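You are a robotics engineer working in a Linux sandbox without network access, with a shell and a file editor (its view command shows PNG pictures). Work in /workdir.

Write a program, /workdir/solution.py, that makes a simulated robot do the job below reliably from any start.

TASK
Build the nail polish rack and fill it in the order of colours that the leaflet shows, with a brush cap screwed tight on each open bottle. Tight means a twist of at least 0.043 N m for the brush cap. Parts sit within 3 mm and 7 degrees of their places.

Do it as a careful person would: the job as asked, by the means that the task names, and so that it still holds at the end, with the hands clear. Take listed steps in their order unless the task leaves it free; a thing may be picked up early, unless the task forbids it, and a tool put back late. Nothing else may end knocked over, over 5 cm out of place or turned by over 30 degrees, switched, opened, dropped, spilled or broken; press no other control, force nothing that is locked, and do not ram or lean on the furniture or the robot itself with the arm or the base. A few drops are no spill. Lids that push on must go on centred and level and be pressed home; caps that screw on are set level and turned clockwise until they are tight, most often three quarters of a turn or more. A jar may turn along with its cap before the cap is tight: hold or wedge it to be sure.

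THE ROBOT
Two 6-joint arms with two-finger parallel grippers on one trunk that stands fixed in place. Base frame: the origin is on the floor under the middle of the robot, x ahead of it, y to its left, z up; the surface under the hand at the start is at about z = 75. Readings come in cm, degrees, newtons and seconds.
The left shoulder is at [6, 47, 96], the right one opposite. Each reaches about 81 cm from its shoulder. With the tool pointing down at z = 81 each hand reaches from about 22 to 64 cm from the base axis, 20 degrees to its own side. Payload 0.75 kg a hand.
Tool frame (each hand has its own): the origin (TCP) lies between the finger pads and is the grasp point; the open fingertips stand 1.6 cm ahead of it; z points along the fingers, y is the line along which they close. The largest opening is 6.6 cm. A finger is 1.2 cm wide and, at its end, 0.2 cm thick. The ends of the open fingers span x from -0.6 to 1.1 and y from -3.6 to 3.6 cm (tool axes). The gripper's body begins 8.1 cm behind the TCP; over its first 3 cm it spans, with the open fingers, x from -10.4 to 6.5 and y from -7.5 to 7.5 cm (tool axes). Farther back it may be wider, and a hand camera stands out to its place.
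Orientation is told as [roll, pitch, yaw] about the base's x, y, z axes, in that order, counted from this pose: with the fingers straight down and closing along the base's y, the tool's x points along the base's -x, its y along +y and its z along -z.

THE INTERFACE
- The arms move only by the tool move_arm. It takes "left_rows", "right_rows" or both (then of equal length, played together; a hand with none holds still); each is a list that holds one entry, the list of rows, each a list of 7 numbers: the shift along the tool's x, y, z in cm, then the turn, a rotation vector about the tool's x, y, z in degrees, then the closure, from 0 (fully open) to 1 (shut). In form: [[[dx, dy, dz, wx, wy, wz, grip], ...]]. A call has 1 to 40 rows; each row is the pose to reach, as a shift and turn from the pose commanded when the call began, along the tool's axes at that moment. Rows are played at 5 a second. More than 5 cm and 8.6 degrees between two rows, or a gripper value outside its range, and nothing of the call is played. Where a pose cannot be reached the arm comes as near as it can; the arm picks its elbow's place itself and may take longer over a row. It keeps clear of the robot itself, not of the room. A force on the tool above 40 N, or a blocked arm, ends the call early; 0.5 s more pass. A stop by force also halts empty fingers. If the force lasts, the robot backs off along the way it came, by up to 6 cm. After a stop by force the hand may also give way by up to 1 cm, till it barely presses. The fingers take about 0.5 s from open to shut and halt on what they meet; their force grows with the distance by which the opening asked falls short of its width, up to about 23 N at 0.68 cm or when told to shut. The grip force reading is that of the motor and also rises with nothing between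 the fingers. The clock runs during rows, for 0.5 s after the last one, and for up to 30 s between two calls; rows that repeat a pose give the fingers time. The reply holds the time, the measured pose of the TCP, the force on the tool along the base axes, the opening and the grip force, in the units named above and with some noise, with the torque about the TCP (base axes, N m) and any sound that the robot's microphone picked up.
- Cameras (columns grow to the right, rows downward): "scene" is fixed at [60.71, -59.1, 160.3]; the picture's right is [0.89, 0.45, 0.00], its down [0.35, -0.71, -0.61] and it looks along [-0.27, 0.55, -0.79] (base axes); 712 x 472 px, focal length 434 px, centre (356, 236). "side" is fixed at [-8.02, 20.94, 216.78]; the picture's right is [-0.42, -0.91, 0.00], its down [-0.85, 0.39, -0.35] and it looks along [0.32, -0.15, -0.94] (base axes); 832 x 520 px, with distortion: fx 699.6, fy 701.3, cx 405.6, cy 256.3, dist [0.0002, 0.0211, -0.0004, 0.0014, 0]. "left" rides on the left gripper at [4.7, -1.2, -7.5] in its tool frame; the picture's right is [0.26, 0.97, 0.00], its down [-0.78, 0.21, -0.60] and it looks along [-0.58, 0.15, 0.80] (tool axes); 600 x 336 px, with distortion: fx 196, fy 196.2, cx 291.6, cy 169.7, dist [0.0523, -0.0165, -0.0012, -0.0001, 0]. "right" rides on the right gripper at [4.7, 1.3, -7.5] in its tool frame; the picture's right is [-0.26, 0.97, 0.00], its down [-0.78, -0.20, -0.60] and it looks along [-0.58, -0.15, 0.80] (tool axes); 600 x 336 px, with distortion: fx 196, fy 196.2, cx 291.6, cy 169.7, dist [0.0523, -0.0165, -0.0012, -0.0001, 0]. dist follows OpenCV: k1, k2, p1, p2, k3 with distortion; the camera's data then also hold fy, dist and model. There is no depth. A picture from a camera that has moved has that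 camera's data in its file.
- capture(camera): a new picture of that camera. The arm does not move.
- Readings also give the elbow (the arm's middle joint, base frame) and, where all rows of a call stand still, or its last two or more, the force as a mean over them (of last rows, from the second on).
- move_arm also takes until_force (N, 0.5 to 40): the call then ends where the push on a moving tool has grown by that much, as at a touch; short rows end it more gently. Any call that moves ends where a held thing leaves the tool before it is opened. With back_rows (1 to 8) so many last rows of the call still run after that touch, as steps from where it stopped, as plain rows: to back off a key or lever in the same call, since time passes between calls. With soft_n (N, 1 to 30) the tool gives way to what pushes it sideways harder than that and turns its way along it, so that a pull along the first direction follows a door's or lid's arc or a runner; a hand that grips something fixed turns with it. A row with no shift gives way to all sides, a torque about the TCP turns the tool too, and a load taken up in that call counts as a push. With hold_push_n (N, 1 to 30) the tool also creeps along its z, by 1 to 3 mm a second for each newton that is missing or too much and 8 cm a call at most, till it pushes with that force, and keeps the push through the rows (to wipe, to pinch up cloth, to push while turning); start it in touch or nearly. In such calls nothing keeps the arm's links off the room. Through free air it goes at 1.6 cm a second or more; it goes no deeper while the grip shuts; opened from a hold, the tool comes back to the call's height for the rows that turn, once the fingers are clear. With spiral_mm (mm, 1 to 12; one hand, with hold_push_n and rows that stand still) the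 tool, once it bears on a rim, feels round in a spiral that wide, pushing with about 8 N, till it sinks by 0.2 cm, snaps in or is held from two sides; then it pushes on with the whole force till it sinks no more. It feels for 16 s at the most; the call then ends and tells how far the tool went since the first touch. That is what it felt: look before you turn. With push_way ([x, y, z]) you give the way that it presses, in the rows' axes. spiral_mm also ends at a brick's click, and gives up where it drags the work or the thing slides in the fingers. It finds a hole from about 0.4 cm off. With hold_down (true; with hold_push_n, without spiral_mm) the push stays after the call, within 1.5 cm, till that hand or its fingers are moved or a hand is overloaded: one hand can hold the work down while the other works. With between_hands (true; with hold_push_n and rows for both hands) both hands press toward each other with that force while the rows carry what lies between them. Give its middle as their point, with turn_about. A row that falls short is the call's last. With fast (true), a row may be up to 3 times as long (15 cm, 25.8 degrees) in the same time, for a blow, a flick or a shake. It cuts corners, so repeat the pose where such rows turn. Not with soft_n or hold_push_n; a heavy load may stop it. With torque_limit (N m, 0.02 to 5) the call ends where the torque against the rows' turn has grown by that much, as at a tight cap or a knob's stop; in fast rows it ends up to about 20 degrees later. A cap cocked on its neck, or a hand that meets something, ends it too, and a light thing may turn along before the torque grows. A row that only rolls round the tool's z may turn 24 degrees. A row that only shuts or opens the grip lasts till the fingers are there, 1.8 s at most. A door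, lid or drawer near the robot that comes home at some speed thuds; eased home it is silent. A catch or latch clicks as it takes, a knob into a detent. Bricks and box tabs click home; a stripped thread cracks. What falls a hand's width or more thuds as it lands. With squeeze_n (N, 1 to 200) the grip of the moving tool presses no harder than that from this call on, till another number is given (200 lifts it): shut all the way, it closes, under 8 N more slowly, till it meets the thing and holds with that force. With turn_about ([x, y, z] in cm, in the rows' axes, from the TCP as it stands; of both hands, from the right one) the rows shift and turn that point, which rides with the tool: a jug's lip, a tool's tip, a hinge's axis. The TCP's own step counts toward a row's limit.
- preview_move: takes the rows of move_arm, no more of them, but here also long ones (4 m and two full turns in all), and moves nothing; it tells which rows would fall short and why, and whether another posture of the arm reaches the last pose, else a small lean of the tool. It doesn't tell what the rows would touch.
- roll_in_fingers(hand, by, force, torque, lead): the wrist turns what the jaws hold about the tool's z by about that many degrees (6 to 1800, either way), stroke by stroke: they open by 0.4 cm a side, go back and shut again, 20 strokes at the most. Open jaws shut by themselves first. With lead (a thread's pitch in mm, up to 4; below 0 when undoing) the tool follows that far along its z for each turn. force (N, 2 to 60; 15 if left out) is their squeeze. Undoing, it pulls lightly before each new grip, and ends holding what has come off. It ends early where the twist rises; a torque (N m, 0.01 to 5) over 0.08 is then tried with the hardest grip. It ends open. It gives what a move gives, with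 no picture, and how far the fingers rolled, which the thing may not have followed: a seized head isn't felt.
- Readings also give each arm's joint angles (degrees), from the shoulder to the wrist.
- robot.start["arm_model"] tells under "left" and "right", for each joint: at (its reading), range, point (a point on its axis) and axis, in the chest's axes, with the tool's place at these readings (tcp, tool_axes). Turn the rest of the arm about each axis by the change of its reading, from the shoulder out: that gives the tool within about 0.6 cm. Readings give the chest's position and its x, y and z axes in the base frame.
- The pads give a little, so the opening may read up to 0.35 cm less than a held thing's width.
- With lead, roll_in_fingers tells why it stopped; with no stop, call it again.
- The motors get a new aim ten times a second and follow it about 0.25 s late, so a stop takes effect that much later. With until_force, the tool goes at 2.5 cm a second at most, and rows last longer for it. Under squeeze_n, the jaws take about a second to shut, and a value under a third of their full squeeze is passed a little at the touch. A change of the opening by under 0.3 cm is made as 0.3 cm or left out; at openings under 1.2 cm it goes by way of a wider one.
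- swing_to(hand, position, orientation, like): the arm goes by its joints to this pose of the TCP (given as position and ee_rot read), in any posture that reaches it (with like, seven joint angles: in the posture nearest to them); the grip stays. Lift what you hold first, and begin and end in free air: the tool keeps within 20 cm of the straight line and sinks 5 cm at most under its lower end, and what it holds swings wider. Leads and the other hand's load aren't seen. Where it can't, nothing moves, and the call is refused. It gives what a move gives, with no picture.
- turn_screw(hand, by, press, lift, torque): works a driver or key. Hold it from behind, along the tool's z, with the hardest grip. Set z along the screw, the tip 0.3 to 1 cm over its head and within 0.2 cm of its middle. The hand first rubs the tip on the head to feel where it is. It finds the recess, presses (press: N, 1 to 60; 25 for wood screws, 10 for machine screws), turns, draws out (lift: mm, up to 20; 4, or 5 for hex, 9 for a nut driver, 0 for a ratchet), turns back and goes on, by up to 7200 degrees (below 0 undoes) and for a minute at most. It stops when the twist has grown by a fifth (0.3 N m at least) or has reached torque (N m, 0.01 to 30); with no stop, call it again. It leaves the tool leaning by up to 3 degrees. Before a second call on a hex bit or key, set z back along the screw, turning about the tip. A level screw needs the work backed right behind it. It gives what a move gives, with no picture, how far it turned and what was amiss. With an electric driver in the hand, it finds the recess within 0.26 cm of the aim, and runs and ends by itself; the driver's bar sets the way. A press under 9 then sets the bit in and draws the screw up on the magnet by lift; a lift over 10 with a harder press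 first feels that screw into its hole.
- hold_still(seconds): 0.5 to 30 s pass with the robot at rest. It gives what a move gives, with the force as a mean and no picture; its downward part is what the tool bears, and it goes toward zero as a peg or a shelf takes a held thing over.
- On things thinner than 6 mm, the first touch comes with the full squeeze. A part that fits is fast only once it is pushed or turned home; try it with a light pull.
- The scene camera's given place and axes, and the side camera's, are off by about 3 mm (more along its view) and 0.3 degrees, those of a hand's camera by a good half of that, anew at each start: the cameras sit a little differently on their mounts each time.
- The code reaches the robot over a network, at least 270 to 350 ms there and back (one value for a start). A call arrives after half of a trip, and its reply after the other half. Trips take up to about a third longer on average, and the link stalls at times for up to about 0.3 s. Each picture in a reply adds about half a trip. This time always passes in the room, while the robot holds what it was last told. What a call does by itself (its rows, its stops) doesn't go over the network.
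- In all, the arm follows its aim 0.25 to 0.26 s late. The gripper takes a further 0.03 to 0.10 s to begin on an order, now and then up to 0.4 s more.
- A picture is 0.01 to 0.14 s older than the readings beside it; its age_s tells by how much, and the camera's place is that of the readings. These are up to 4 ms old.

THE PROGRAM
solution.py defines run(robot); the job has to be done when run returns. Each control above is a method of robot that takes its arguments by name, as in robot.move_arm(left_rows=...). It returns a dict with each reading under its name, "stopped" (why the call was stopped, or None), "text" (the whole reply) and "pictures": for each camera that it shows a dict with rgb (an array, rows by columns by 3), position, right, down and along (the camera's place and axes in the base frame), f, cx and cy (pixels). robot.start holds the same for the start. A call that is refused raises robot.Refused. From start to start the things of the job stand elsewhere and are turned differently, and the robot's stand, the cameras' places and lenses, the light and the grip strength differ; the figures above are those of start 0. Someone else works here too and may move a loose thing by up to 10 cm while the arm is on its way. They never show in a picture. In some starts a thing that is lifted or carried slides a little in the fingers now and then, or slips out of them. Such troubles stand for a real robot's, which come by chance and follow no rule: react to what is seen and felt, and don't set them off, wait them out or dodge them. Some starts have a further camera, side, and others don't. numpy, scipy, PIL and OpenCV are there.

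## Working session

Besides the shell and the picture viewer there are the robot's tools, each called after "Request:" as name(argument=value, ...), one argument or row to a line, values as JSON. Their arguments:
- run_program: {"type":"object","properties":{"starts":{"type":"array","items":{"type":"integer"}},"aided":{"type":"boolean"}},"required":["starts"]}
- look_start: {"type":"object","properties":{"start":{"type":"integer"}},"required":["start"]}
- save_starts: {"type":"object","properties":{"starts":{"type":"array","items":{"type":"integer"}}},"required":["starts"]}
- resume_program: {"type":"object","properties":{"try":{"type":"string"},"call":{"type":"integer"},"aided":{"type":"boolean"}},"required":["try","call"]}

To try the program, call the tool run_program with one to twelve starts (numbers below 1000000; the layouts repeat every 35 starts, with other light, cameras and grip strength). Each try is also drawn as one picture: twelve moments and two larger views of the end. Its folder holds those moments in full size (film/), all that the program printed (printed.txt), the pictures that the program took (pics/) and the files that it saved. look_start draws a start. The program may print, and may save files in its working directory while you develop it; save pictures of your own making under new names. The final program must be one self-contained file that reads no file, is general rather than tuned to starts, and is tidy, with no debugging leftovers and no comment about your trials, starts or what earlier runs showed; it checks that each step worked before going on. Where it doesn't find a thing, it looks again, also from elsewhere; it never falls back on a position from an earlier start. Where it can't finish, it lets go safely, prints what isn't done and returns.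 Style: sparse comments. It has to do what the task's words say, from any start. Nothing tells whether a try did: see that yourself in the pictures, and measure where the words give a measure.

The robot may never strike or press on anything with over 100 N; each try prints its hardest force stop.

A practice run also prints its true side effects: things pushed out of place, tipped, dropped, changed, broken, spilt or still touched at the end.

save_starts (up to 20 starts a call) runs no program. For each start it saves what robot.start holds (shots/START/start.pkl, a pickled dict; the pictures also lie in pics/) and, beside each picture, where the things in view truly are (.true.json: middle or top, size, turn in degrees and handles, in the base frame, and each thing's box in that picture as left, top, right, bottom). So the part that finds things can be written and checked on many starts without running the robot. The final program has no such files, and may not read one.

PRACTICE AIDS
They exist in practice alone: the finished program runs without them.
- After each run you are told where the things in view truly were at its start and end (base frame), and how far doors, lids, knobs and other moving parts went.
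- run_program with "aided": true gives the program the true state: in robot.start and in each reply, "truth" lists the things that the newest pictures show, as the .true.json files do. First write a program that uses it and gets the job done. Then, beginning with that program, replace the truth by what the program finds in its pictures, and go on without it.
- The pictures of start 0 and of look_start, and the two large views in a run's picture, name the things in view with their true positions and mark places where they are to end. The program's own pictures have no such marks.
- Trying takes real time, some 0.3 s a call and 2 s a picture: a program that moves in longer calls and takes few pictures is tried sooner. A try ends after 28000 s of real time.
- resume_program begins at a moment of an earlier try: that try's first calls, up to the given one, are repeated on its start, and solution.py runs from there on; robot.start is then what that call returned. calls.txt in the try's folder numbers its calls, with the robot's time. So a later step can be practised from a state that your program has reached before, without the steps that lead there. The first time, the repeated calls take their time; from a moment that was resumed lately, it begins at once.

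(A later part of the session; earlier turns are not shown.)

View /workdir/v/a.png

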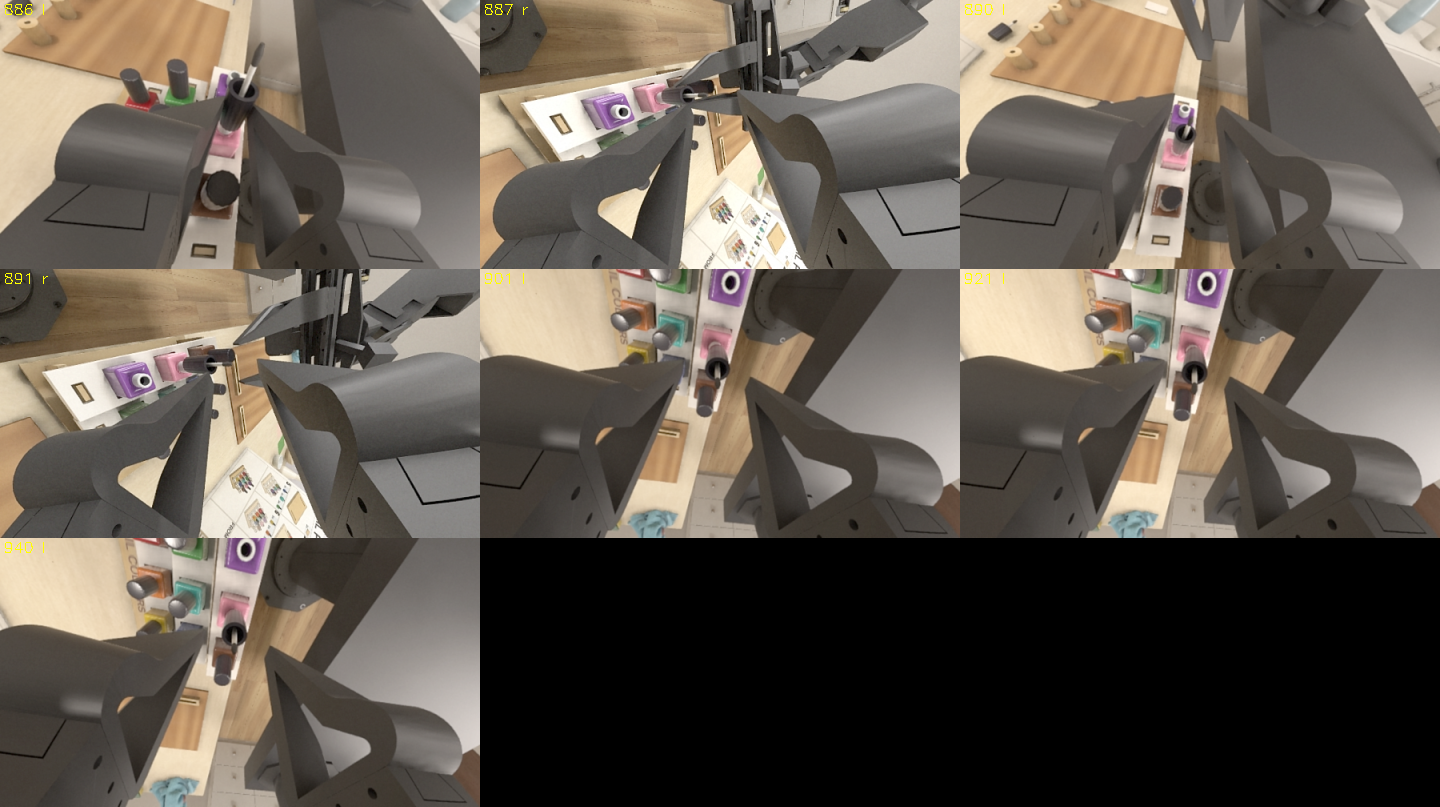

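```bash
cd /workdir; wc -l parts/*.py
```

```text
   191 parts/a_math.py
   177 parts/b_shapes.py
    58 parts/c_gripper.py
   173 parts/d_filter.py
    56 parts/d_palette.py
   258 parts/e_vision.py
   261 parts/f_arm.py
   258 parts/g_world.py
    70 parts/h_find.py
   173 parts/h_small.py
    58 parts/h_space.py
   300 parts/i_plan.py
   226 parts/j_handle.py
   241 parts/k_survey.py
    92 parts/l_site.py
   117 parts/m_screw.py
   250 parts/n_job.py
  2959 total
```

```bash
cd /workdir; cat parts/h_small.py; cat parts/k_survey.py
```

```text
# ---------------------------------------------------------------- finding bottles and caps

def patch(middle, x, y, step, z=TRAY_TOP + 1):
    steps = [np.arange(low, high + 0.01, step) for low, high in (x, y)]
    return np.dstack([*np.meshgrid(middle[0] + steps[0], middle[1] + steps[1], indexing='ij'), np.full([len(s) for s in steps], z)])


def learn_white(world, arm, views):
    """The colour of the bare table in this arm's camera."""
    solids = Solids([(t.T, t.shape.solids) for t in world.things])
    points = patch(world.middle, (-18, 17), (-45, 45), 1.5, TABLE).reshape(-1, 3)
    points, colours = points[solids.distance(points) > 1.5], []
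    for view in views:
        at, _, shown = view.spots(points)
        colours.append(view.rgb[at][shown & ~solids.hide(view.T[:3, 3], points)])
    arm.white = np.median(np.vstack(colours), 0).astype(np.float32)


def ground(world, points):
    """Height of the table, or of a tray, the base or a seated tier, under each point."""
    height = np.full(points.shape[:-1], TABLE)
    for thing in world.all('tray') + world.all('base'):
        plate = thing.shape.solids[0]
        inside = (np.abs((points - thing.at) @ thing.T[:3, :2]) < plate[3:5] - 0.1).all(-1)
        height[inside] = TABLE + 2 * plate[5]
    for tier in world.all('tier'):
        if tier.place:
            inside = (np.abs((points - tier.at) @ tier.T[:3, :2]) < TIER.solids[0, 3:5]).all(-1)
            height[inside & (points[..., 2] > tier.at[2])] = tier.at[2] + TIER.solids[0, 5]
    return height


def blobs(world, views, grid, free, worth, count):
    """Points of a level grid that have the wanted colour from all sides, best first."""
    total, weight = 0, 0.3
    points = grid.reshape(-1, 3)
    for view in views:
        at, far, shown = view.spots(points)
        value = worth[view.tones[at]]
        doubtful = shown & (cv2.dilate((value > 0.3).astype(np.uint8).reshape(grid.shape[:2]), np.ones((3, 3))).ravel() > 0)
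        if doubtful.any():
            shown[doubtful] = ~world.blockers(view).hide(view.T[:3, 3], points[doubtful])
        good = shown * np.clip(25 / far, 0, 1.3) ** 2
        total, weight = total + good * np.maximum(value, -0.3), weight + good
    score = cv2.blur(np.float32(total / weight).reshape(grid.shape[:2]), (3, 3)) * free
    found = []
    while len(found) < count and score.max() > 0.12:
        at = grid[np.unravel_index(score.argmax(), score.shape)]
        found.append(at)
        score[np.linalg.norm(grid - at, axis=2) < 2.3] = 0
    return found


def best_views(world, views, point, count=8):
    """The views that show a point best, with their weights."""
    points = point + 0.9 * np.vstack([np.eye(3), -np.eye(3)[:2]])
    weights = []
    for view in views:
        _, far, shown = view.spots(points)
        weights.append((shown & ~world.blockers(view).hide(view.T[:3, 3], points, 1.5)).mean() ** 2 * min(25 / far[0], 1.5) ** 1.5)
    return [(views[k], weights[k]) for k in np.argsort(weights)[::-1][:count] if weights[k] > 0.1]


class Hunt:
    """Search for the pose in which a bottle or cap covers its own colours in all views."""

    def __init__(self, world, shape, worth, views):
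        self.world, self.shape, self.worth, self.views = world, shape, worth, views
        self.middle = shape.solids[0, :3]
        parts = [skin_of(s * (1, 1, 1, 0.9, 0.9, 0.93, 0.9))[::2] for s in shape.solids]
        self.points, self.hull = np.vstack(parts) - self.middle, shape.skin[::3] - self.middle
        self.paint = np.repeat(shape.paints, [len(p) for p in parts])
        self.weight = np.concatenate([np.full(len(p), (0.3, 1, 0.6)[k] / len(p)) for p, k in zip(parts, shape.paints)])

    def rested(self, R, at):
        hull = self.hull @ R.transpose(0, 2, 1) + at[:, None]
        return at + (ground(self.world, hull) - hull[..., 2]).max(1)[:, None] * UP

    def score(self, R, at):
        points, total = self.points @ R.transpose(0, 2, 1) + at[:, None], 0
        for view, weight in self.views:
            spots, _, shown = view.spots(points)
            total = total + weight * (self.worth[self.paint, view.tones[spots]] * shown) @ self.weight
        return total / (0.3 + sum(weight for _, weight in self.views))

    def score_of(self, T):
        return self.score(T[None, :3, :3], apply(T, self.middle)[None])[0]

    def run(self, near, turns):
        random = np.random.default_rng(2)
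        spots = patch(near, both(0.8), both(0.8), 0.4, near[2]).reshape(-1, 3)
        R, at = np.repeat(turns, len(spots), 0), np.tile(spots, (len(turns), 1))
        for size in (1, 0.7, 0.45, 0.25, 0):
            at = self.rested(R, at)
            score = self.score(R, at) - 0.03 * np.minimum(np.abs(R[:, 2]).sum(1) - 1, 0.3)
            best = np.argsort(-score)[:8]
            kept = np.tile(best, 20)
            moves = random.standard_normal((len(kept), 6)) * size * (0.25, 0.25, 0, 9, 9, 12) * (np.arange(len(kept)) >= 8)[:, None]
            moves[1::2, 3:5] = 0
            R, at = Rotation.from_rotvec(moves[:, 3:] * RAD).as_matrix() @ R[kept], at[kept] + moves[:, :3]
        return float(score[best[0]]), pose(R[0], at[0]) @ shift(-self.middle)


STANDING = np.array([rz(a) for a in range(0, 90, 15)])
LYING = [np.array([rz(a + b) @ ry(90) for a in (-30, -15, 0, 15, 30, 45)]) for b in SQUARE]


def pin_down(world, thing, views, near, stand=None):
    """Fit a bottle or a cap near a point, or in a stand. Gives its merit, its shape, its pose and the match."""
    views, worth, found, best = best_views(world, views, near), verdicts(thing.colour), [], (0,)
    if not views:
        return best
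    for shape in [thing.shape] if thing.identified else BOTTLE.values():
        hunt = Hunt(world, shape, worth, views)
        if stand is None:
            tried = [(*hunt.run(near, turns), hunt) for turns in LYING + [STANDING] * (thing.kind == 'bottle')]
            found += sorted(tried, key=lambda f: -f[0])[:3]
        else:
            found.append((hunt.score_of(stand), stand, hunt))
    top = max(f[0] for f in found)
    for _, T, hunt in [f for f in found if f[0] > max(top - 0.4 * abs(top), -0.15)]:
        thing.shape = hunt.shape
        thing.put(T, ROUGHLY)
        match = fit(world.known, thing, thing.shape.edges, [v for v, _ in views[:6]], world.blockers, thing.likeness)
        if match:
            score = hunt.score_of(T @ twist(np.median(match.error.reshape(-1, 6), 0))) + 0.2 * (stand is not None)
            log('     pinned', str(thing), top, score, match.support)  #dbg
            if score > 0.05 and match.support > (0.62 if thing.kind == 'cap' else 0.55 - 0.1 * score):
                best = max(best, (score + match.support, hunt.shape, T, match), key=lambda b: b[0])
    thing.put(NOWHERE, ROUGHLY)
    return best


def stands_for(world, thing):
    """The poses in which a cap stands in the tray or in a bottle, or a bottle in a pocket."""
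    if thing.kind == 'cap':
        necks = [b.T @ shift(0, 0, CAP_SEAT + 0.5) for b in world.all('bottle') if b.place and b.shape is BOTTLE[False]]
        return [world.all('tray')[1].T @ shift(p) for p in STANDS] + necks
    return [t.T @ shift(k * POCKET_PITCH, 0, 0.8 - POCKET_DEPTH) for t in world.all('tier') if t.place for k in (-1, 0, 1)]


def is_like(A, B):
    return norm(apply(A, 1.7 * UP) - apply(B, 1.7 * UP)) < 1.2 and angle(A[:3, 2], B[:3, 2]) < 25


def find_small(world, thing, views, near, reach):
    """Search for a bottle or a cap: in its stands, on the table and on the rack. True if it was found."""
    is_cap, best = thing.kind == 'cap', (0,)
    solids = Solids([(t.T, t.shape.solids[t.kind in ('tray', 'base'):]) for t in world.things])
    spots = [(T[:3, 3] + 1.7 * UP, T) for T in stands_for(world, thing) if solids.distance(T[None, :3, 3] + 1.7 * UP)[0] > 0.3]
    rack = Solids([(world.all('base')[0].T, np.array([solid(both(11), both(10), both(30))]))])
    grids = [patch(near, both(reach), both(reach), 0.4, TABLE + (1.2 if is_cap else 1.9))]
    grids.append(patch(world.all('base')[0].at, both(13), both(13), 0.4, TABLE + 20))
    grids[1][..., 2] = ground(world, grids[1]) + (0.9 if is_cap else 1.4)
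    for grid in grids:
        free = solids.distance(grid.reshape(-1, 3)).reshape(grid.shape[:2]) > 0.4
        free &= (grid[..., 0] > world.edge + 3 * is_cap - 0.5) & (grid is grids[0] or grid[..., 2] > TABLE + 2.2)
        spots += [(p, None) for p in blobs(world, views, grid, free, verdicts(thing.colour)[2 if is_cap else 1], 5)]
    for spot, stand in spots:
        merit, *found = pin_down(world, thing, views, spot, stand) if np.abs(spot - near)[:2].max() < reach + 1 else (0,)
        if found and not any(is_like(found[1], T) for T in thing.mirages):
            # The shadows in the rack look much like caps.
            best = max(best, (merit - 0.4 * (is_cap and rack.distance(spot[None])[0] < 0), *found), key=lambda b: b[0])
        if best[0] > 1.1:
            break
    if best[0]:
        _, thing.shape, T, match = best
        thing.put(T, ROUGHLY)
        thing.identified = True
        believe(world.known, match)
    return best[0] > 0


# ---------------------------------------------------------------- the first look round

ON_TABLE, LEAFLET_SPREAD = (1, 1, 0.02, 0.03, 0.03, 2), (1, 1, 0.3, 0.5, 1, 1.5)
HEAP = np.array([4, -27, 0])
# Beyond the workplace stand other people's things.
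CLUTTER = np.array([solid((36, 90), both(120), (0, 22)), solid((-25, 36), (60, 120), (0, 12)), solid((-25, 36), (-120, -66), (0, 10))])


def find_tray(world, tray, side, views):
    plan = Plan((44, 0), 62, TRAY_TOP, 0.5)
    slopes = plan.slopes(views, 0.6) * (plan.points[..., 1:2] * side > -2)
    return world.settle(tray, [T for _, T in scan(plan, slopes, TRAY_PATTERN, range(-8, 9, 2), 2)], ON_TABLE, views, 0.4)


def find_base(world, base, views, near, reach):
    plan = Plan(near, reach + 14, TABLE + 2 * BASE_TOP, 0.25)
    found = scan(plan, plan.slopes(views, 0.3), BASE_PATTERN, range(0, 360, 4), 2)
    reverse = shift(0, 2 * ROW_Y, 0) @ pose(rz(180))
    guesses = [shift(0, 0, -BASE_TOP) @ T @ way for _, T in found for way in (pose(), reverse)]
    if any(thing.holder is base for thing in world.things):
        guesses += [shift(x, y, 0) @ base.T for x, y in itertools.product((-1.5, 0, 1.5), repeat=2)]
    return world.settle(base, guesses, (0.6, 0.6, 0.02, 0.03, 0.03, 3), views)


def find_tier(world, tier, views, near, reach):
    plan = Plan(near, reach + 10, TRAY_TOP + 1.4, 0.2)
    others = Solids([(t.T, t.shape.solids) for t in world.all('tier')])
    if all(side.place for side in world.all('side')):
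        seats = [world.all('base')[0].T @ tier_pose(row) for row in (-1, 0, 1)]
        if world.settle(tier, [T for T in seats if others.distance(T[None, :3, 3])[0] > 0], (0.4, 0.4, 0.6, 5, 4, 2), views):
            return True
    for _, T in scan(plan, plan.slopes(views, 0.25), TIER_PATTERN, range(0, 180, 3), 9):
        T[2, 3] = ground(world, apply(T, [(-5, 0, 0), (5, 0, 0)])).mean() + 0.8
        if others.distance(apply(T, [(-6, 0, 0), (0, 0, 0), (6, 0, 0)])).min() > 0.8:
            if world.settle(tier, [T], (0.3, 0.3, 0.3, 4, 4, 2), views):
                return True
    return False


def find_side(world, side, views):
    guesses = [holder.T @ local for holder, local in side_stands(world, side)]
    return world.settle(side, guesses, (0.4, 0.15, 0.1, 1, 1, 1), views, 0.35)


def find(world, thing, views, near, reach):
    """Search the pictures for a thing within some reach of a point."""
    if thing.kind == 'base':
        return find_base(world, thing, views, near, reach)
    thing.put(NOWHERE, ROUGHLY)
    if thing.kind == 'tier':
        found = find_tier(world, thing, views, near, reach)
    elif thing.kind == 'side':
        found = find_side(world, thing, views)
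    else:
        found = find_small(world, thing, views, near, reach)
    if not found:
        thing.put(NOWHERE, ROUGHLY)
    log('find', str(thing), found, thing.at, angle(thing.T[:3, 2], UP))  #dbg
    return found


def seek(world, thing, reach=11):
    """Look for a thing round where it was last seen, then with the other hand, then everywhere. True if it was found."""
    if thing.kind != 'base':
        thing.vanish()
    near = thing.last_seen if thing.missing else thing.at
    world.unseen.append((shift(near[0], near[1], TABLE), np.array([solid(both(40), both(40), (0, 9))])))
    try:
        arms, views = world.nearest_first(near), []
        rounds = [(arms[0], near, reach, 4), (arms[0], near, reach + 10, 6), (arms[1], near, reach + 10, 5)]
        rounds += [(arm, world.middle + HEAP * (1, -np.sign(SHOULDER[arm.name][1]), 1), 30, 10) for arm in arms]
        for arm, middle, half, count in rounds:
            points = patch(middle, both(half), both(half), 3).reshape(-1, 3)
            world.park(arm.other)
            views += cover(world, arm, points[points[:, 0] > world.edge], count)
            if find(world, thing, views, middle, half):
                return True
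    finally:
        world.unseen.pop()
    return False


def find_again(world, thing):
    """Take a better look at where a thing was; if it is not there, search for it."""
    if not thing.missing:
        arm, was, views = world.nearest_first(thing.at)[0], thing.T, []
        world.open_up(arm)
        world.park(arm.other)
        for _ in range(2):
            if world.turn_to(arm, thing, views):
                views += world.look(arm, but=thing)
        if views and thing.kind == 'cap' and abs(was[2, 2]) < 0.5:
            world.settle(thing, [was, was @ shift(0, 0, CAP_LENGTH) @ pose(rx(180))], ROUGHLY, views)
        if views and confirm(world, thing, views, (0.6, 0.6, 0.4, 6, 6, 12)):
            if gap(was, thing.T)[0] < 0.4:
                thing.least_support = max(thing.least_support - 0.08, 0.3)
            if thing.place and not thing.place.holds(thing):
                thing.place = None
            return
        if thing.kind == 'tier' and any(other.holder is thing for other in world.things):
            return
        if thing.kind == 'cap' and not thing.place:
            thing.mirages.append(thing.T)
    for cap in world.all('cap'):
        if cap.holder is thing:
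            cap.place = None
            cap.vanish()
    thing.place, thing.identified = None, thing.identified and thing.tight
    seek(world, thing)


def glance(world, arm, q):
    world.go(arm, q)
    view = arm.look()
    for kind in ('base', 'tray', 'tier', 'side'):
        for mark in world.all(kind):
            world.track(mark, [view], max(0.6 - mark.least_support, 0))
    return view


def towards(arm, point):
    return unit((SHOULDER[arm.name] - point) * (1, 1, 0))


def learn_arm(world, arm, mark):
    """Look at one thing with the wrist turned in several ways."""
    views = []
    for distance, roll in ((32, 0), (32, 70), (30, 140), (28, -130), (28, -60)):
        solids = world.obstacles(arm)
        for share, lean in itertools.product((1, 0.75), (0.5, 0.8, 0.2, 1.2)):
            q = world.viewpoint(arm, solids, mark.at, distance, UP + lean * towards(arm, mark.at), roll * share)
            if q is not None:
                views.append(glance(world, arm, q))
                if len(views) < 4:
                    world.find_fingers(arm, views[-1])
                break
    return views


def cover(world, arm, points, count, distance=25):
    """Pictures that between them show each of the points from several sides."""
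    world.open_up(arm)
    points = points.reshape(-1, 3)
    solids, view = world.obstacles(arm), copy.copy(arm.look())
    view.arm, options = None, []
    for target, lean, roll in itertools.product(points[::len(points) // 30 + 1], (0, 0.5), range(0, 360, 45)):
        q = world.viewpoint(arm, solids, target, distance, UP + lean * towards(arm, target), roll)
        if q is not None:
            view.given = arm.pose_of(q) @ arm.eye
            seen, ray = apply(inv(view.given), points), unit(points - view.given[:3, 3])
            far = np.linalg.norm(seen, axis=1)
            good = view.shows(view.pixels(seen)) * (seen[:, 2] > 0.55 * far) * (distance / far) ** 2 * -ray[:, 2]
            options.append((q, good[:, None, None] * (np.eye(3) - ray[:, None] * ray[:, :, None])))
    known, chosen, views = np.tile(0.1 * np.eye(3), (len(points), 1, 1)), [], []
    for _ in range(min(count, len(options))):
        k = np.argmin([np.linalg.inv(known + more).trace(axis1=1, axis2=2).sum() for _, more in options])
        q, more = options.pop(k)
        known += more
        chosen.append(q)
    while chosen:
        with contextlib.suppress(Failed):
            views.append(glance(world, arm, chosen.pop(np.argmin([np.abs(q - arm.q).max() for q in chosen]))))
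    return views


def face_leaflet(world, arm, leaflet, asides):
    target, front = apply(leaflet.T, MAP_MIDDLE), leaflet.T[:3, 2]
    solids, views = world.obstacles(arm), []
    for aside in asides:
        for distance, rise, roll in itertools.product((17, 20, 24, 28), (0.3, 0.8, 1.5), (0, 180, 45, -45, 90, -90, 135, -135)):
            q = world.viewpoint(arm, solids, target, distance, front + rise * UP + aside * EY, roll, 2)
            if q is not None:
                views.append(glance(world, arm, q))
                break
    return views


def find_workplace(world):
    """Find the trays and the base from afar; if need be, with the arms swung aside and their cameras too."""
    left, right = (world.add('tray', TRAY[name], NOWHERE, ON_TABLE) for name in ('left', 'right'))
    base = world.add('base', BASE, NOWHERE, ON_TABLE)
    for swing in (0, 35, -35):
        for arm in world.arms.values():
            arm.sweep([world.raised(arm, arm.q, 6), PARKED[arm.name] + np.sign(SHOULDER[arm.name][1]) * swing * np.eye(6)[0]])
        views = world.fixed_views() + [arm.look() for arm in world.arms.values() if swing]
        if find_tray(world, left, 1, views) and find_tray(world, right, -1, views):
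            world.middle = (left.at + right.at) / 2
            if find_base(world, base, views, world.middle, 12):
                return base
    raise Failed('the base and the trays are not in sight')


def find_order(world, leaflet, views):
    left, right = world.arms.values()
    for arm, asides in ((right, (0.3, -0.3)), (right, (0, 0.6)), (left, (0, 0.3, 0.6))):
        views += face_leaflet(world, arm, leaflet, asides)
        world.settle(leaflet, [leaflet.T], LEAFLET_SPREAD, views, 0.3)
        order = read_leaflet(leaflet, views)
        if order:
            return order
    raise Failed('the leaflet cannot be read')


def survey(world):
    """Find everything, and learn from it where the hands truly are. Gives each colour's pocket."""
    left, right = world.arms.values()
    base, trays = find_workplace(world), world.all('tray')
    middle = world.middle
    world.unseen = [(shift(middle), np.array([solid((-25, 50), both(75), (0, 10))]))]
    leaflet = world.add('leaflet', LEAFLET, flat(middle[0] + 18.4, middle[1], TABLE + 0.4, -90) @ pose(rx(60)), LEAFLET_SPREAD)
    parts = [world.expect(kind, shape, trays[0].at) for kind, shape in [('tier', TIER)] * 3 + [('side', SIDE)] * 2]

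    views = learn_arm(world, left, base) + cover(world, left, patch(trays[0].at, (-18, 24), (-14, 16), 3), 5)
    for part in parts:
        find(world, part, views[-5:] if part.kind == 'tier' else views, trays[0].at, 20)
    learn_white(world, left, views)
    world.park(left)

    others, views = views, learn_arm(world, right, base)
    world.settle(leaflet, [leaflet.T], LEAFLET_SPREAD, others + views, 0.3)
    views += cover(world, right, patch(middle, (-21, 29), (-54, -2), 3), 12)
    learn_white(world, right, views)
    order = find_order(world, leaflet, views)
    world.edge = find_table_edge(world, others + views)
    find_dryer(world, views)
    heap = middle + HEAP
    bottles = [world.expect('bottle', BOTTLE[True], heap, colour) for colour in PAINTS]
    for bottle in bottles:
        find(world, bottle, views, heap, 32)
    for thing in parts + bottles:
        if thing.missing:
            seek(world, thing, 20)
    for cap in [world.expect('cap', CAP, heap) for bottle in bottles if bottle.shape is BOTTLE[False] and not bottle.missing]:
        if not find(world, cap, views, heap, 32):
            seek(world, cap, 20)
    world.unseen = [(shift(middle), CLUTTER)]
    world.park(right)
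    world.views = others, views  #dbg
    return order
```

```bash
cd /workdir; cat parts/m_screw.py; cat parts/n_job.py
```

```text
# ---------------------------------------------------------------- screwing a cap on

PITCH, CAP_WIDTH, GRIP_HEIGHT, HOVER = 0.33, 1.65, CAP_SEAT + 1.55, 3.6
ROLL_LIMIT, LEAST_TURN, NEARLY_HOME, MOST_TURN = 146, 300, 630, 1500
SCREW_SQUEEZE, TIGHT = 19, 0.06
LOWERING = np.array([0, 1, 0, 0, 0, 0])


class Twister:
    """A hand that stands straight over a bottle and rolls about the bottle's axis, feeling the twist step by step."""

    def __init__(self, world, bottle):
        self.world, self.bottle = world, bottle
        self.arm = world.nearest_first(bottle.at)[0]
        self.caps = [cap for cap in world.all('cap') if cap.holder is bottle]
        self.idle, self.felt = [], [0.0]

    def joints(self, roll, away=(0, 0, 0)):
        """Joint angles with the wrist on the bottle's axis, at a roll, and the fingertips round the cap."""
        at = apply(self.bottle.T, (0, 0, NECK_TOP))
        at[2] = self.bottle.place.T[2, 3] + GRIP_HEIGHT
        tips, yaw = pose(ry(-PAD_X / (HAND + TIP) / RAD)) @ shift(-PAD_X, 0, -TIP), 0
        for _ in range(3):
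            q = self.arm.solve(pose(rz(yaw) @ FINGERS_DOWN, at + away) @ tips)
            if q is None:
                raise Failed(f'the hand does not reach over the {self.bottle}')
            yaw += wrap(q[5] - roll)
        return q

    def tool(self, roll, height=0.0):
        return self.arm.pose_of(self.joints(roll, height * UP))

    def opening(self, roll):
        solids = self.world.obstacles(without=[self.bottle, *self.caps])
        return next((width for width in (4.2, 3.4) if clearance(solids, self.tool(roll), width) > 0.1), 2.8)

    def feel_friction(self):
        for roll in range(10, 60, 10):
            self.arm.sweep([self.joints(roll - ROLL_LIMIT, HOVER * UP)])
            self.idle.append(self.arm.torque)
        log('idle', np.array(self.idle))  #dbg

    def grip(self, roll):
        """True if the cap is between the fingers."""
        arm = self.arm
        arm.sweep([self.joints(roll, HOVER * UP)])
        if abs(arm.width - self.opening(roll)) > 0.3:
            arm.open_to(self.opening(roll))
        self.world.track(self.bottle, self.world.look(arm), 0.1)
        arm.line(self.tool(roll, 1.4), 0.5)
        if arm.miss(self.tool(roll, 1.4))[2] > 0.8:
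            return False
        arm.trim(self.tool(roll, 1.4), 0.1, weights=(1, 1, 0.15))
        arm.line(self.tool(roll), 0.35)
        log('twister', arm.miss(self.tool(roll)), arm.width, state(arm))  #dbg
        return arm.shut_on(CAP_WIDTH, SCREW_SQUEEZE)

    def is_tight(self):
        """The fewer readings speak for it, the higher they have to be."""
        return any(sum(self.felt[-count:]) > TIGHT * np.sqrt(8 * count) for count in range(2, 9))

    def stride(self):
        if max(self.felt[-2:]) > 0.8 * TIGHT:
            return 8
        return 49 if self.bottle.turned < NEARLY_HOME else 18

    def roll(self, sense):
        """Roll while bearing down, so that the bottle stays in its pocket, till the cap is tight or the wrist is at its end."""
        arm = self.arm
        away, width = arm.miss(self.tool(arm.q[5]))[2] * UP, arm.width
        while sense * arm.q[5] < ROLL_LIMIT - 5 and arm.width > width - 0.15 and not self.is_tight():
            start, by = arm.q[5], sense * min(self.stride(), ROLL_LIMIT - sense * arm.q[5])
            turns = np.linspace(0, by, int(abs(by) / 7.5) + 2)[1:]
            path = [self.joints(start + turned, away - PITCH * turned / 360 * UP) for turned in turns]
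            if arm.follow(path, False, arm.bearing(arm.T[:3, 3], 2), LOWERING)['stopped']:
                return
            away = away - PITCH * by / 360 * UP - 0.4 * arm.miss(self.tool(arm.q[5])) * (1, 1, 0)
            away[:2] = np.clip(away[:2], -0.3, 0.3)
            self.bottle.turned = max(self.bottle.turned + by, 0)
            if sense > 0:
                self.felt.append(arm.torque - np.median(self.idle))
                self.idle += [arm.torque] * bool(self.felt[-1] < TIGHT)
            log('rolled', arm.q[5], self.bottle.turned, 'felt %.3f tq %.3f' % (self.felt[-1], arm.torque), away, arm.miss(self.tool(arm.q[5])), state(arm))  #dbg

    def stroke(self, sense):
        arm = self.arm
        if self.grip(-sense * ROLL_LIMIT):
            self.roll(sense)
        held = abs(arm.width - CAP_WIDTH) < 0.45
        arm.release(min(self.opening(arm.q[5]), 3.4))
        arm.line(self.tool(arm.q[5], HOVER), 0.7)
        if not held:
            raise Lost(self.bottle, 'has no cap where the fingers feel for it')


def screw(world, bottle):
    """Turn the cap stroke by stroke till it resists with more than the twist that is asked for."""
    hand = Twister(world, bottle)
    world.park(hand.arm.other)
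    world.go(hand.arm, hand.joints(-ROLL_LIMIT, HOVER * UP))
    hand.feel_friction()
    for _ in range(9):
        hand.stroke(1)
        bottle.shape = BOTTLE[True]
        world.things = [thing for thing in world.things if thing not in hand.caps]
        checkpoint('stroke')  #dbg
        if hand.is_tight() and bottle.turned > LEAST_TURN:
            return
        if hand.is_tight():
            # A cap that binds this early is cocked.
            hand.felt = [0.0]
            hand.stroke(-1)
        elif bottle.turned > MOST_TURN:
            break
    raise Failed(f'the cap on the {bottle} does not tighten')


# ---------------------------------------------------------------- the job

DOUBTFUL = 12


def straighten(cap):
    """A cap is round: roll its frame so that the grasps of a lying one lie level."""
    if cap.kind == 'cap' and abs(cap.T[2, 2]) < 0.8:
        cap.put(cap.T @ pose(rz(np.arctan2(-cap.T[2, 1], -cap.T[2, 0]) / RAD)), (0.15, 0.15, 0.1, 2, 2, 2))


def is_open(bottle):
    return bottle.shape is BOTTLE[False] or not bottle.tight


class Job:
    def __init__(self, robot):
        self.world = World(robot)
        self.order, self.shunned, self.lost = {}, [], []

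    @property
    def base(self):
        return self.world.all('base')[0]

    def persist(self, step, *args, tries=6):
        """Do a step; after a mishap, free the hands, find what is lost and try again. Gives None if it cannot be done."""
        met = []
        while len(met) < tries and met[-3:] != met[-1:] * 3 or not met:
            try:
                self.recover()
                return step(*args)
            except Failed as trouble:
                if str(trouble) not in met:
                    print(f'Trouble: {trouble}.')
                met.append(str(trouble))
                log('TROUBLE', str(trouble), self.world.robot.n)  #dbg
                if isinstance(trouble, Lost) and trouble.thing not in self.lost:
                    self.lost.append(trouble.thing)
                checkpoint('trouble')  #dbg
        return None

    def recover(self):
        for arm in self.world.arms.values():
            if arm.held:
                self.empty(arm)
            elif arm.grip == 1:
                arm.release(min(arm.width + 1, OPEN))
        while self.lost:
            find_again(self.world, self.lost[0])
            self.lost.pop(0)

    def empty(self, arm):
        """Draw what a hand holds straight up, and set it down at a free spot."""
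        world = self.world
        if joint_room(arm.solve(shift(0, 0, 4) @ arm.T)) > -3:
            arm.line(shift(0, 0, 4) @ arm.T, 0.5)
        for hanging in (False, True):
            places = [p for group in rest_places(world, arm.held, hanging=hanging) for p in group if p.holder not in self.lost]
            legs = [leg for leg in ends_for_held(world, arm, places) if leg.cost < np.inf]
            if legs:
                return Setter(world, min(legs, key=lambda leg: leg.cost + hanging * apply(leg.end.T, leg.end.goal.lead)[2])).run()
        raise Failed(f'there is no room to set the {arm.held} down')

    def carry(self, thing, leg):
        log('LEG', str(thing), leg.arm.name, leg.cost, leg.total, 'ROUGH' * leg.start.grasps.rough, leg.end.goal.final, 'w', leg.start.grasps.width[leg.k], 'tilts', angle(leg.start.tools[leg.k][:3, 2], -UP), angle(leg.end.tools[leg.k][:3, 2], -UP), np.array([leg.start.opening(leg.k), leg.end.opening(leg.k)]).ravel(), thing.middle, angle(thing.T[:3, 2], UP))  #dbg
        self.shunned.append((leg.arm, leg.start.tools[leg.k]))
        if leg.start.grasps.rough:
            fetch(self.world, thing, leg)
        else:
            take(self.world, thing, leg)
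            Setter(self.world, leg).run()
            self.shunned.clear()
        log('END', str(thing), leg.end.goal.offset(thing), gap(thing.T, leg.end.goal.T)[1], true_of(self.world, thing))  #dbg
        checkpoint('carried ' + str(thing))  #dbg

    def set_aside(self, things):
        """Move the first of these things that can be moved to a free spot."""
        for planner, thing in itertools.product((plan, plan_fetch), things):
            straighten(thing)
            leg = planner(self.world, thing, shunned=self.shunned)
            if leg.arm:
                return self.carry(thing, leg)
        raise Lost(things[-1], 'cannot be taken')

    def neighbours(self, thing, point):
        far = {t: np.linalg.norm(apply(t.T, t.shape.skin) - point, axis=1).min() for t in self.world.loose()}
        return sorted((t for t in far if far[t] < 13 and t is not thing), key=far.get)

    def make_way(self, thing, places):
        """Move what keeps the hand from a thing or from its place; or else the thing itself, into the open."""
        near = self.neighbours(thing, thing.middle) + self.neighbours(thing, places[0].T[:3, 3])
        for ignoring in [[t] for t in near[:4]] + [near] * (len(near) > 1):
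            if plan(self.world, thing, places, self.shunned, ignoring=ignoring).total < DOUBTFUL:
                return self.set_aside(ignoring)
        leg = plan_fetch(self.world, thing, self.shunned)
        if leg.arm:
            return self.carry(thing, leg)
        return self.set_aside(near + [thing])

    def fill(self, things, places):
        """The one of these things that sits at one of these places; if none does, one is put there."""
        for attempt in range(9):
            for thing, place in itertools.product(things, places):
                if thing.place and thing.place.holder is place.holder and norm((thing.place.T - place.T)[:3, 3]) < 1:
                    return thing
                if not thing.place and place.holds(thing):
                    thing.hand_over(place.holder)
                    thing.place = place
                    return thing
            loose = [t for t in things if t in self.world.loose()]
            if not loose:
                raise Lost(next(t for t in things if not t.place), 'is missing')
            for thing in loose:
                straighten(thing)
            legs = {t: plan(self.world, t, places, self.shunned, True) for t in loose}
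            if min(leg.total for leg in legs.values()) > EXTRA_LEG + 1.5:
                legs = {t: plan(self.world, t, places, self.shunned) for t in loose}
            thing = min(loose, key=lambda t: legs[t].total)
            if legs[thing].arm:
                self.carry(thing, legs[thing])
            else:
                self.make_way(loose[attempt % len(loose)], places)
        raise Failed(f'no way was found to put the {things[0]} in its place')

    def place_base(self):
        """Drag the base to where both hands can work on it."""
        world, stuck = self.world, []
        for _ in range(10):
            site = choose_site(world, self.base, self.order, stuck)
            if site is None:
                break
            way, arm, grasp, blocking = site
            world.kept_free = [(T, BASE.solids + (0, 0, 0, 2, 2, 0, 0)) for T in way]
            if not blocking:
                drag(world, self.base, arm, grasp, way[-1])
                checkpoint('dragged')  #dbg
            elif any(planner(world, thing).arm for planner in (plan, plan_fetch) for thing in blocking):
                self.set_aside(blocking)
            else:
                stuck += blocking
        world.kept_free = []

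    def set_sides(self):
        if not any(thing.holder is self.base for thing in self.world.things):
            self.place_base()
        slots = [side_places(self.base, x) for x in both(SLOT_X)]
        slots.sort(key=lambda places: -norm(places[0].T[:3, 3] - SHOULDER['left']))
        return [self.fill(self.world.all('side'), places) for places in slots]

    def set_tiers(self):
        """Front to back, as the fingers need the room behind each tier."""
        return {row: self.fill(self.world.all('tier'), tier_places(self.base, row)) for row in (-1, 0, 1)}

    def set_bottle(self, bottle):
        row, column = self.order[bottle.colour]
        return self.fill([bottle], bottle_places(self.set_tiers()[row], row, column))

    def close(self, bottle):
        world, bottle.tight = self.world, False
        self.set_bottle(bottle)
        try:
            if bottle.shape is BOTTLE[False] and not any(cap.place and cap.holder is bottle for cap in world.all('cap')):
                if all(cap.place for cap in world.all('cap')):
                    world.expect('cap', CAP, world.middle + HEAP)
                self.fill(world.all('cap'), cap_places(bottle))
                bottle.turned = 0.0
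            screw(world, bottle)
        except Failed:
            self.lost += [bottle] + [cap for cap in world.all('cap') if cap.holder is bottle]
            raise
        bottle.tight = True
        checkpoint('screwed')  #dbg

    def build(self):
        """The leaflet's steps: the sides, the tiers, the bottles from the back row to the front, the caps."""
        def rank(bottle):
            row, column = self.order[bottle.colour]
            pocket = apply(self.base.T, pocket_pose(row, column)[:3, 3])
            return -row, bottle.shape is BOTTLE[True], -norm(pocket - SHOULDER['right'])

        if not (self.persist(self.set_sides, tries=10) and self.persist(self.set_tiers, tries=10)):
            return
        bottles = sorted(self.world.all('bottle'), key=rank)
        for bottle in bottles * 2:
            if not bottle.place:
                self.persist(self.set_bottle, bottle)
        for bottle in sorted(bottles, key=lambda b: self.order[b.colour][0]):
            if bottle.place and is_open(bottle):
                self.persist(self.close, bottle)

    def inspect(self):
        """Look over the bottles in the rack once more."""
        world, bottles, views = self.world, [b for b in self.world.all('bottle') if b.place], []
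        arm = world.nearest_first(self.base.at)[0]
        world.open_up(arm)
        world.park(arm.other)
        for bottle in bottles[::3]:
            if world.turn_to(arm, bottle, views):
                views += world.look(arm)
        for bottle in bottles:
            bottle.doubt((0.05, 0.05, 0.1, 1, 1, 1))
            if confirm(world, bottle, views, (0.3, 0.3, 0.6, 8, 8, 8)) is False or not bottle.place.holds(bottle):
                self.lost.append(bottle)
        log('inspected', [str(t) for t in self.lost])  #dbg
        self.recover()

    def undone(self):
        if not self.order:
            return ['nothing has been built']
        things = self.world.things
        return ([f'the {t} is not in its place' for t in things if t.kind in ('side', 'tier', 'bottle') and not t.place]
                + [f'the {t} has no tight cap' for t in things if is_open(t) and not t.missing])

    def withdraw(self):
        for arm in self.world.arms.values():
            self.world.park(arm)
        return True

    def lay_down(self):
        """The last resort: lower what is still held till it touches, and let go."""
        for arm in self.world.arms.values():
            if arm.held:
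                hull = apply(arm.held.T, arm.held.shape.skin)
                arm.line(shift(0, 0, (ground(self.world, hull) - hull[:, 2]).max()) @ arm.T, 0.4, until_force=8)
                let_go(arm, None, min(arm.width + 1.5, OPEN))
        self.withdraw()

    def do(self):
        self.order = survey(self.world)
        checkpoint('surveyed')  #dbg
        for _ in range(3):
            self.build()
            self.persist(self.inspect, tries=2)
            if not self.undone():
                break
        self.persist(self.withdraw)


def run(robot):
    job = Job(robot)
    try:
        job.do()
    except Failed as trouble:
        print(f'Stopped: {trouble}.')
    finally:
        with contextlib.suppress(Failed):
            job.lay_down()
    print(f'Not done: {"; ".join(job.undone())}.' if job.undone() else 'The rack is built and filled, and all caps are tight.')
```

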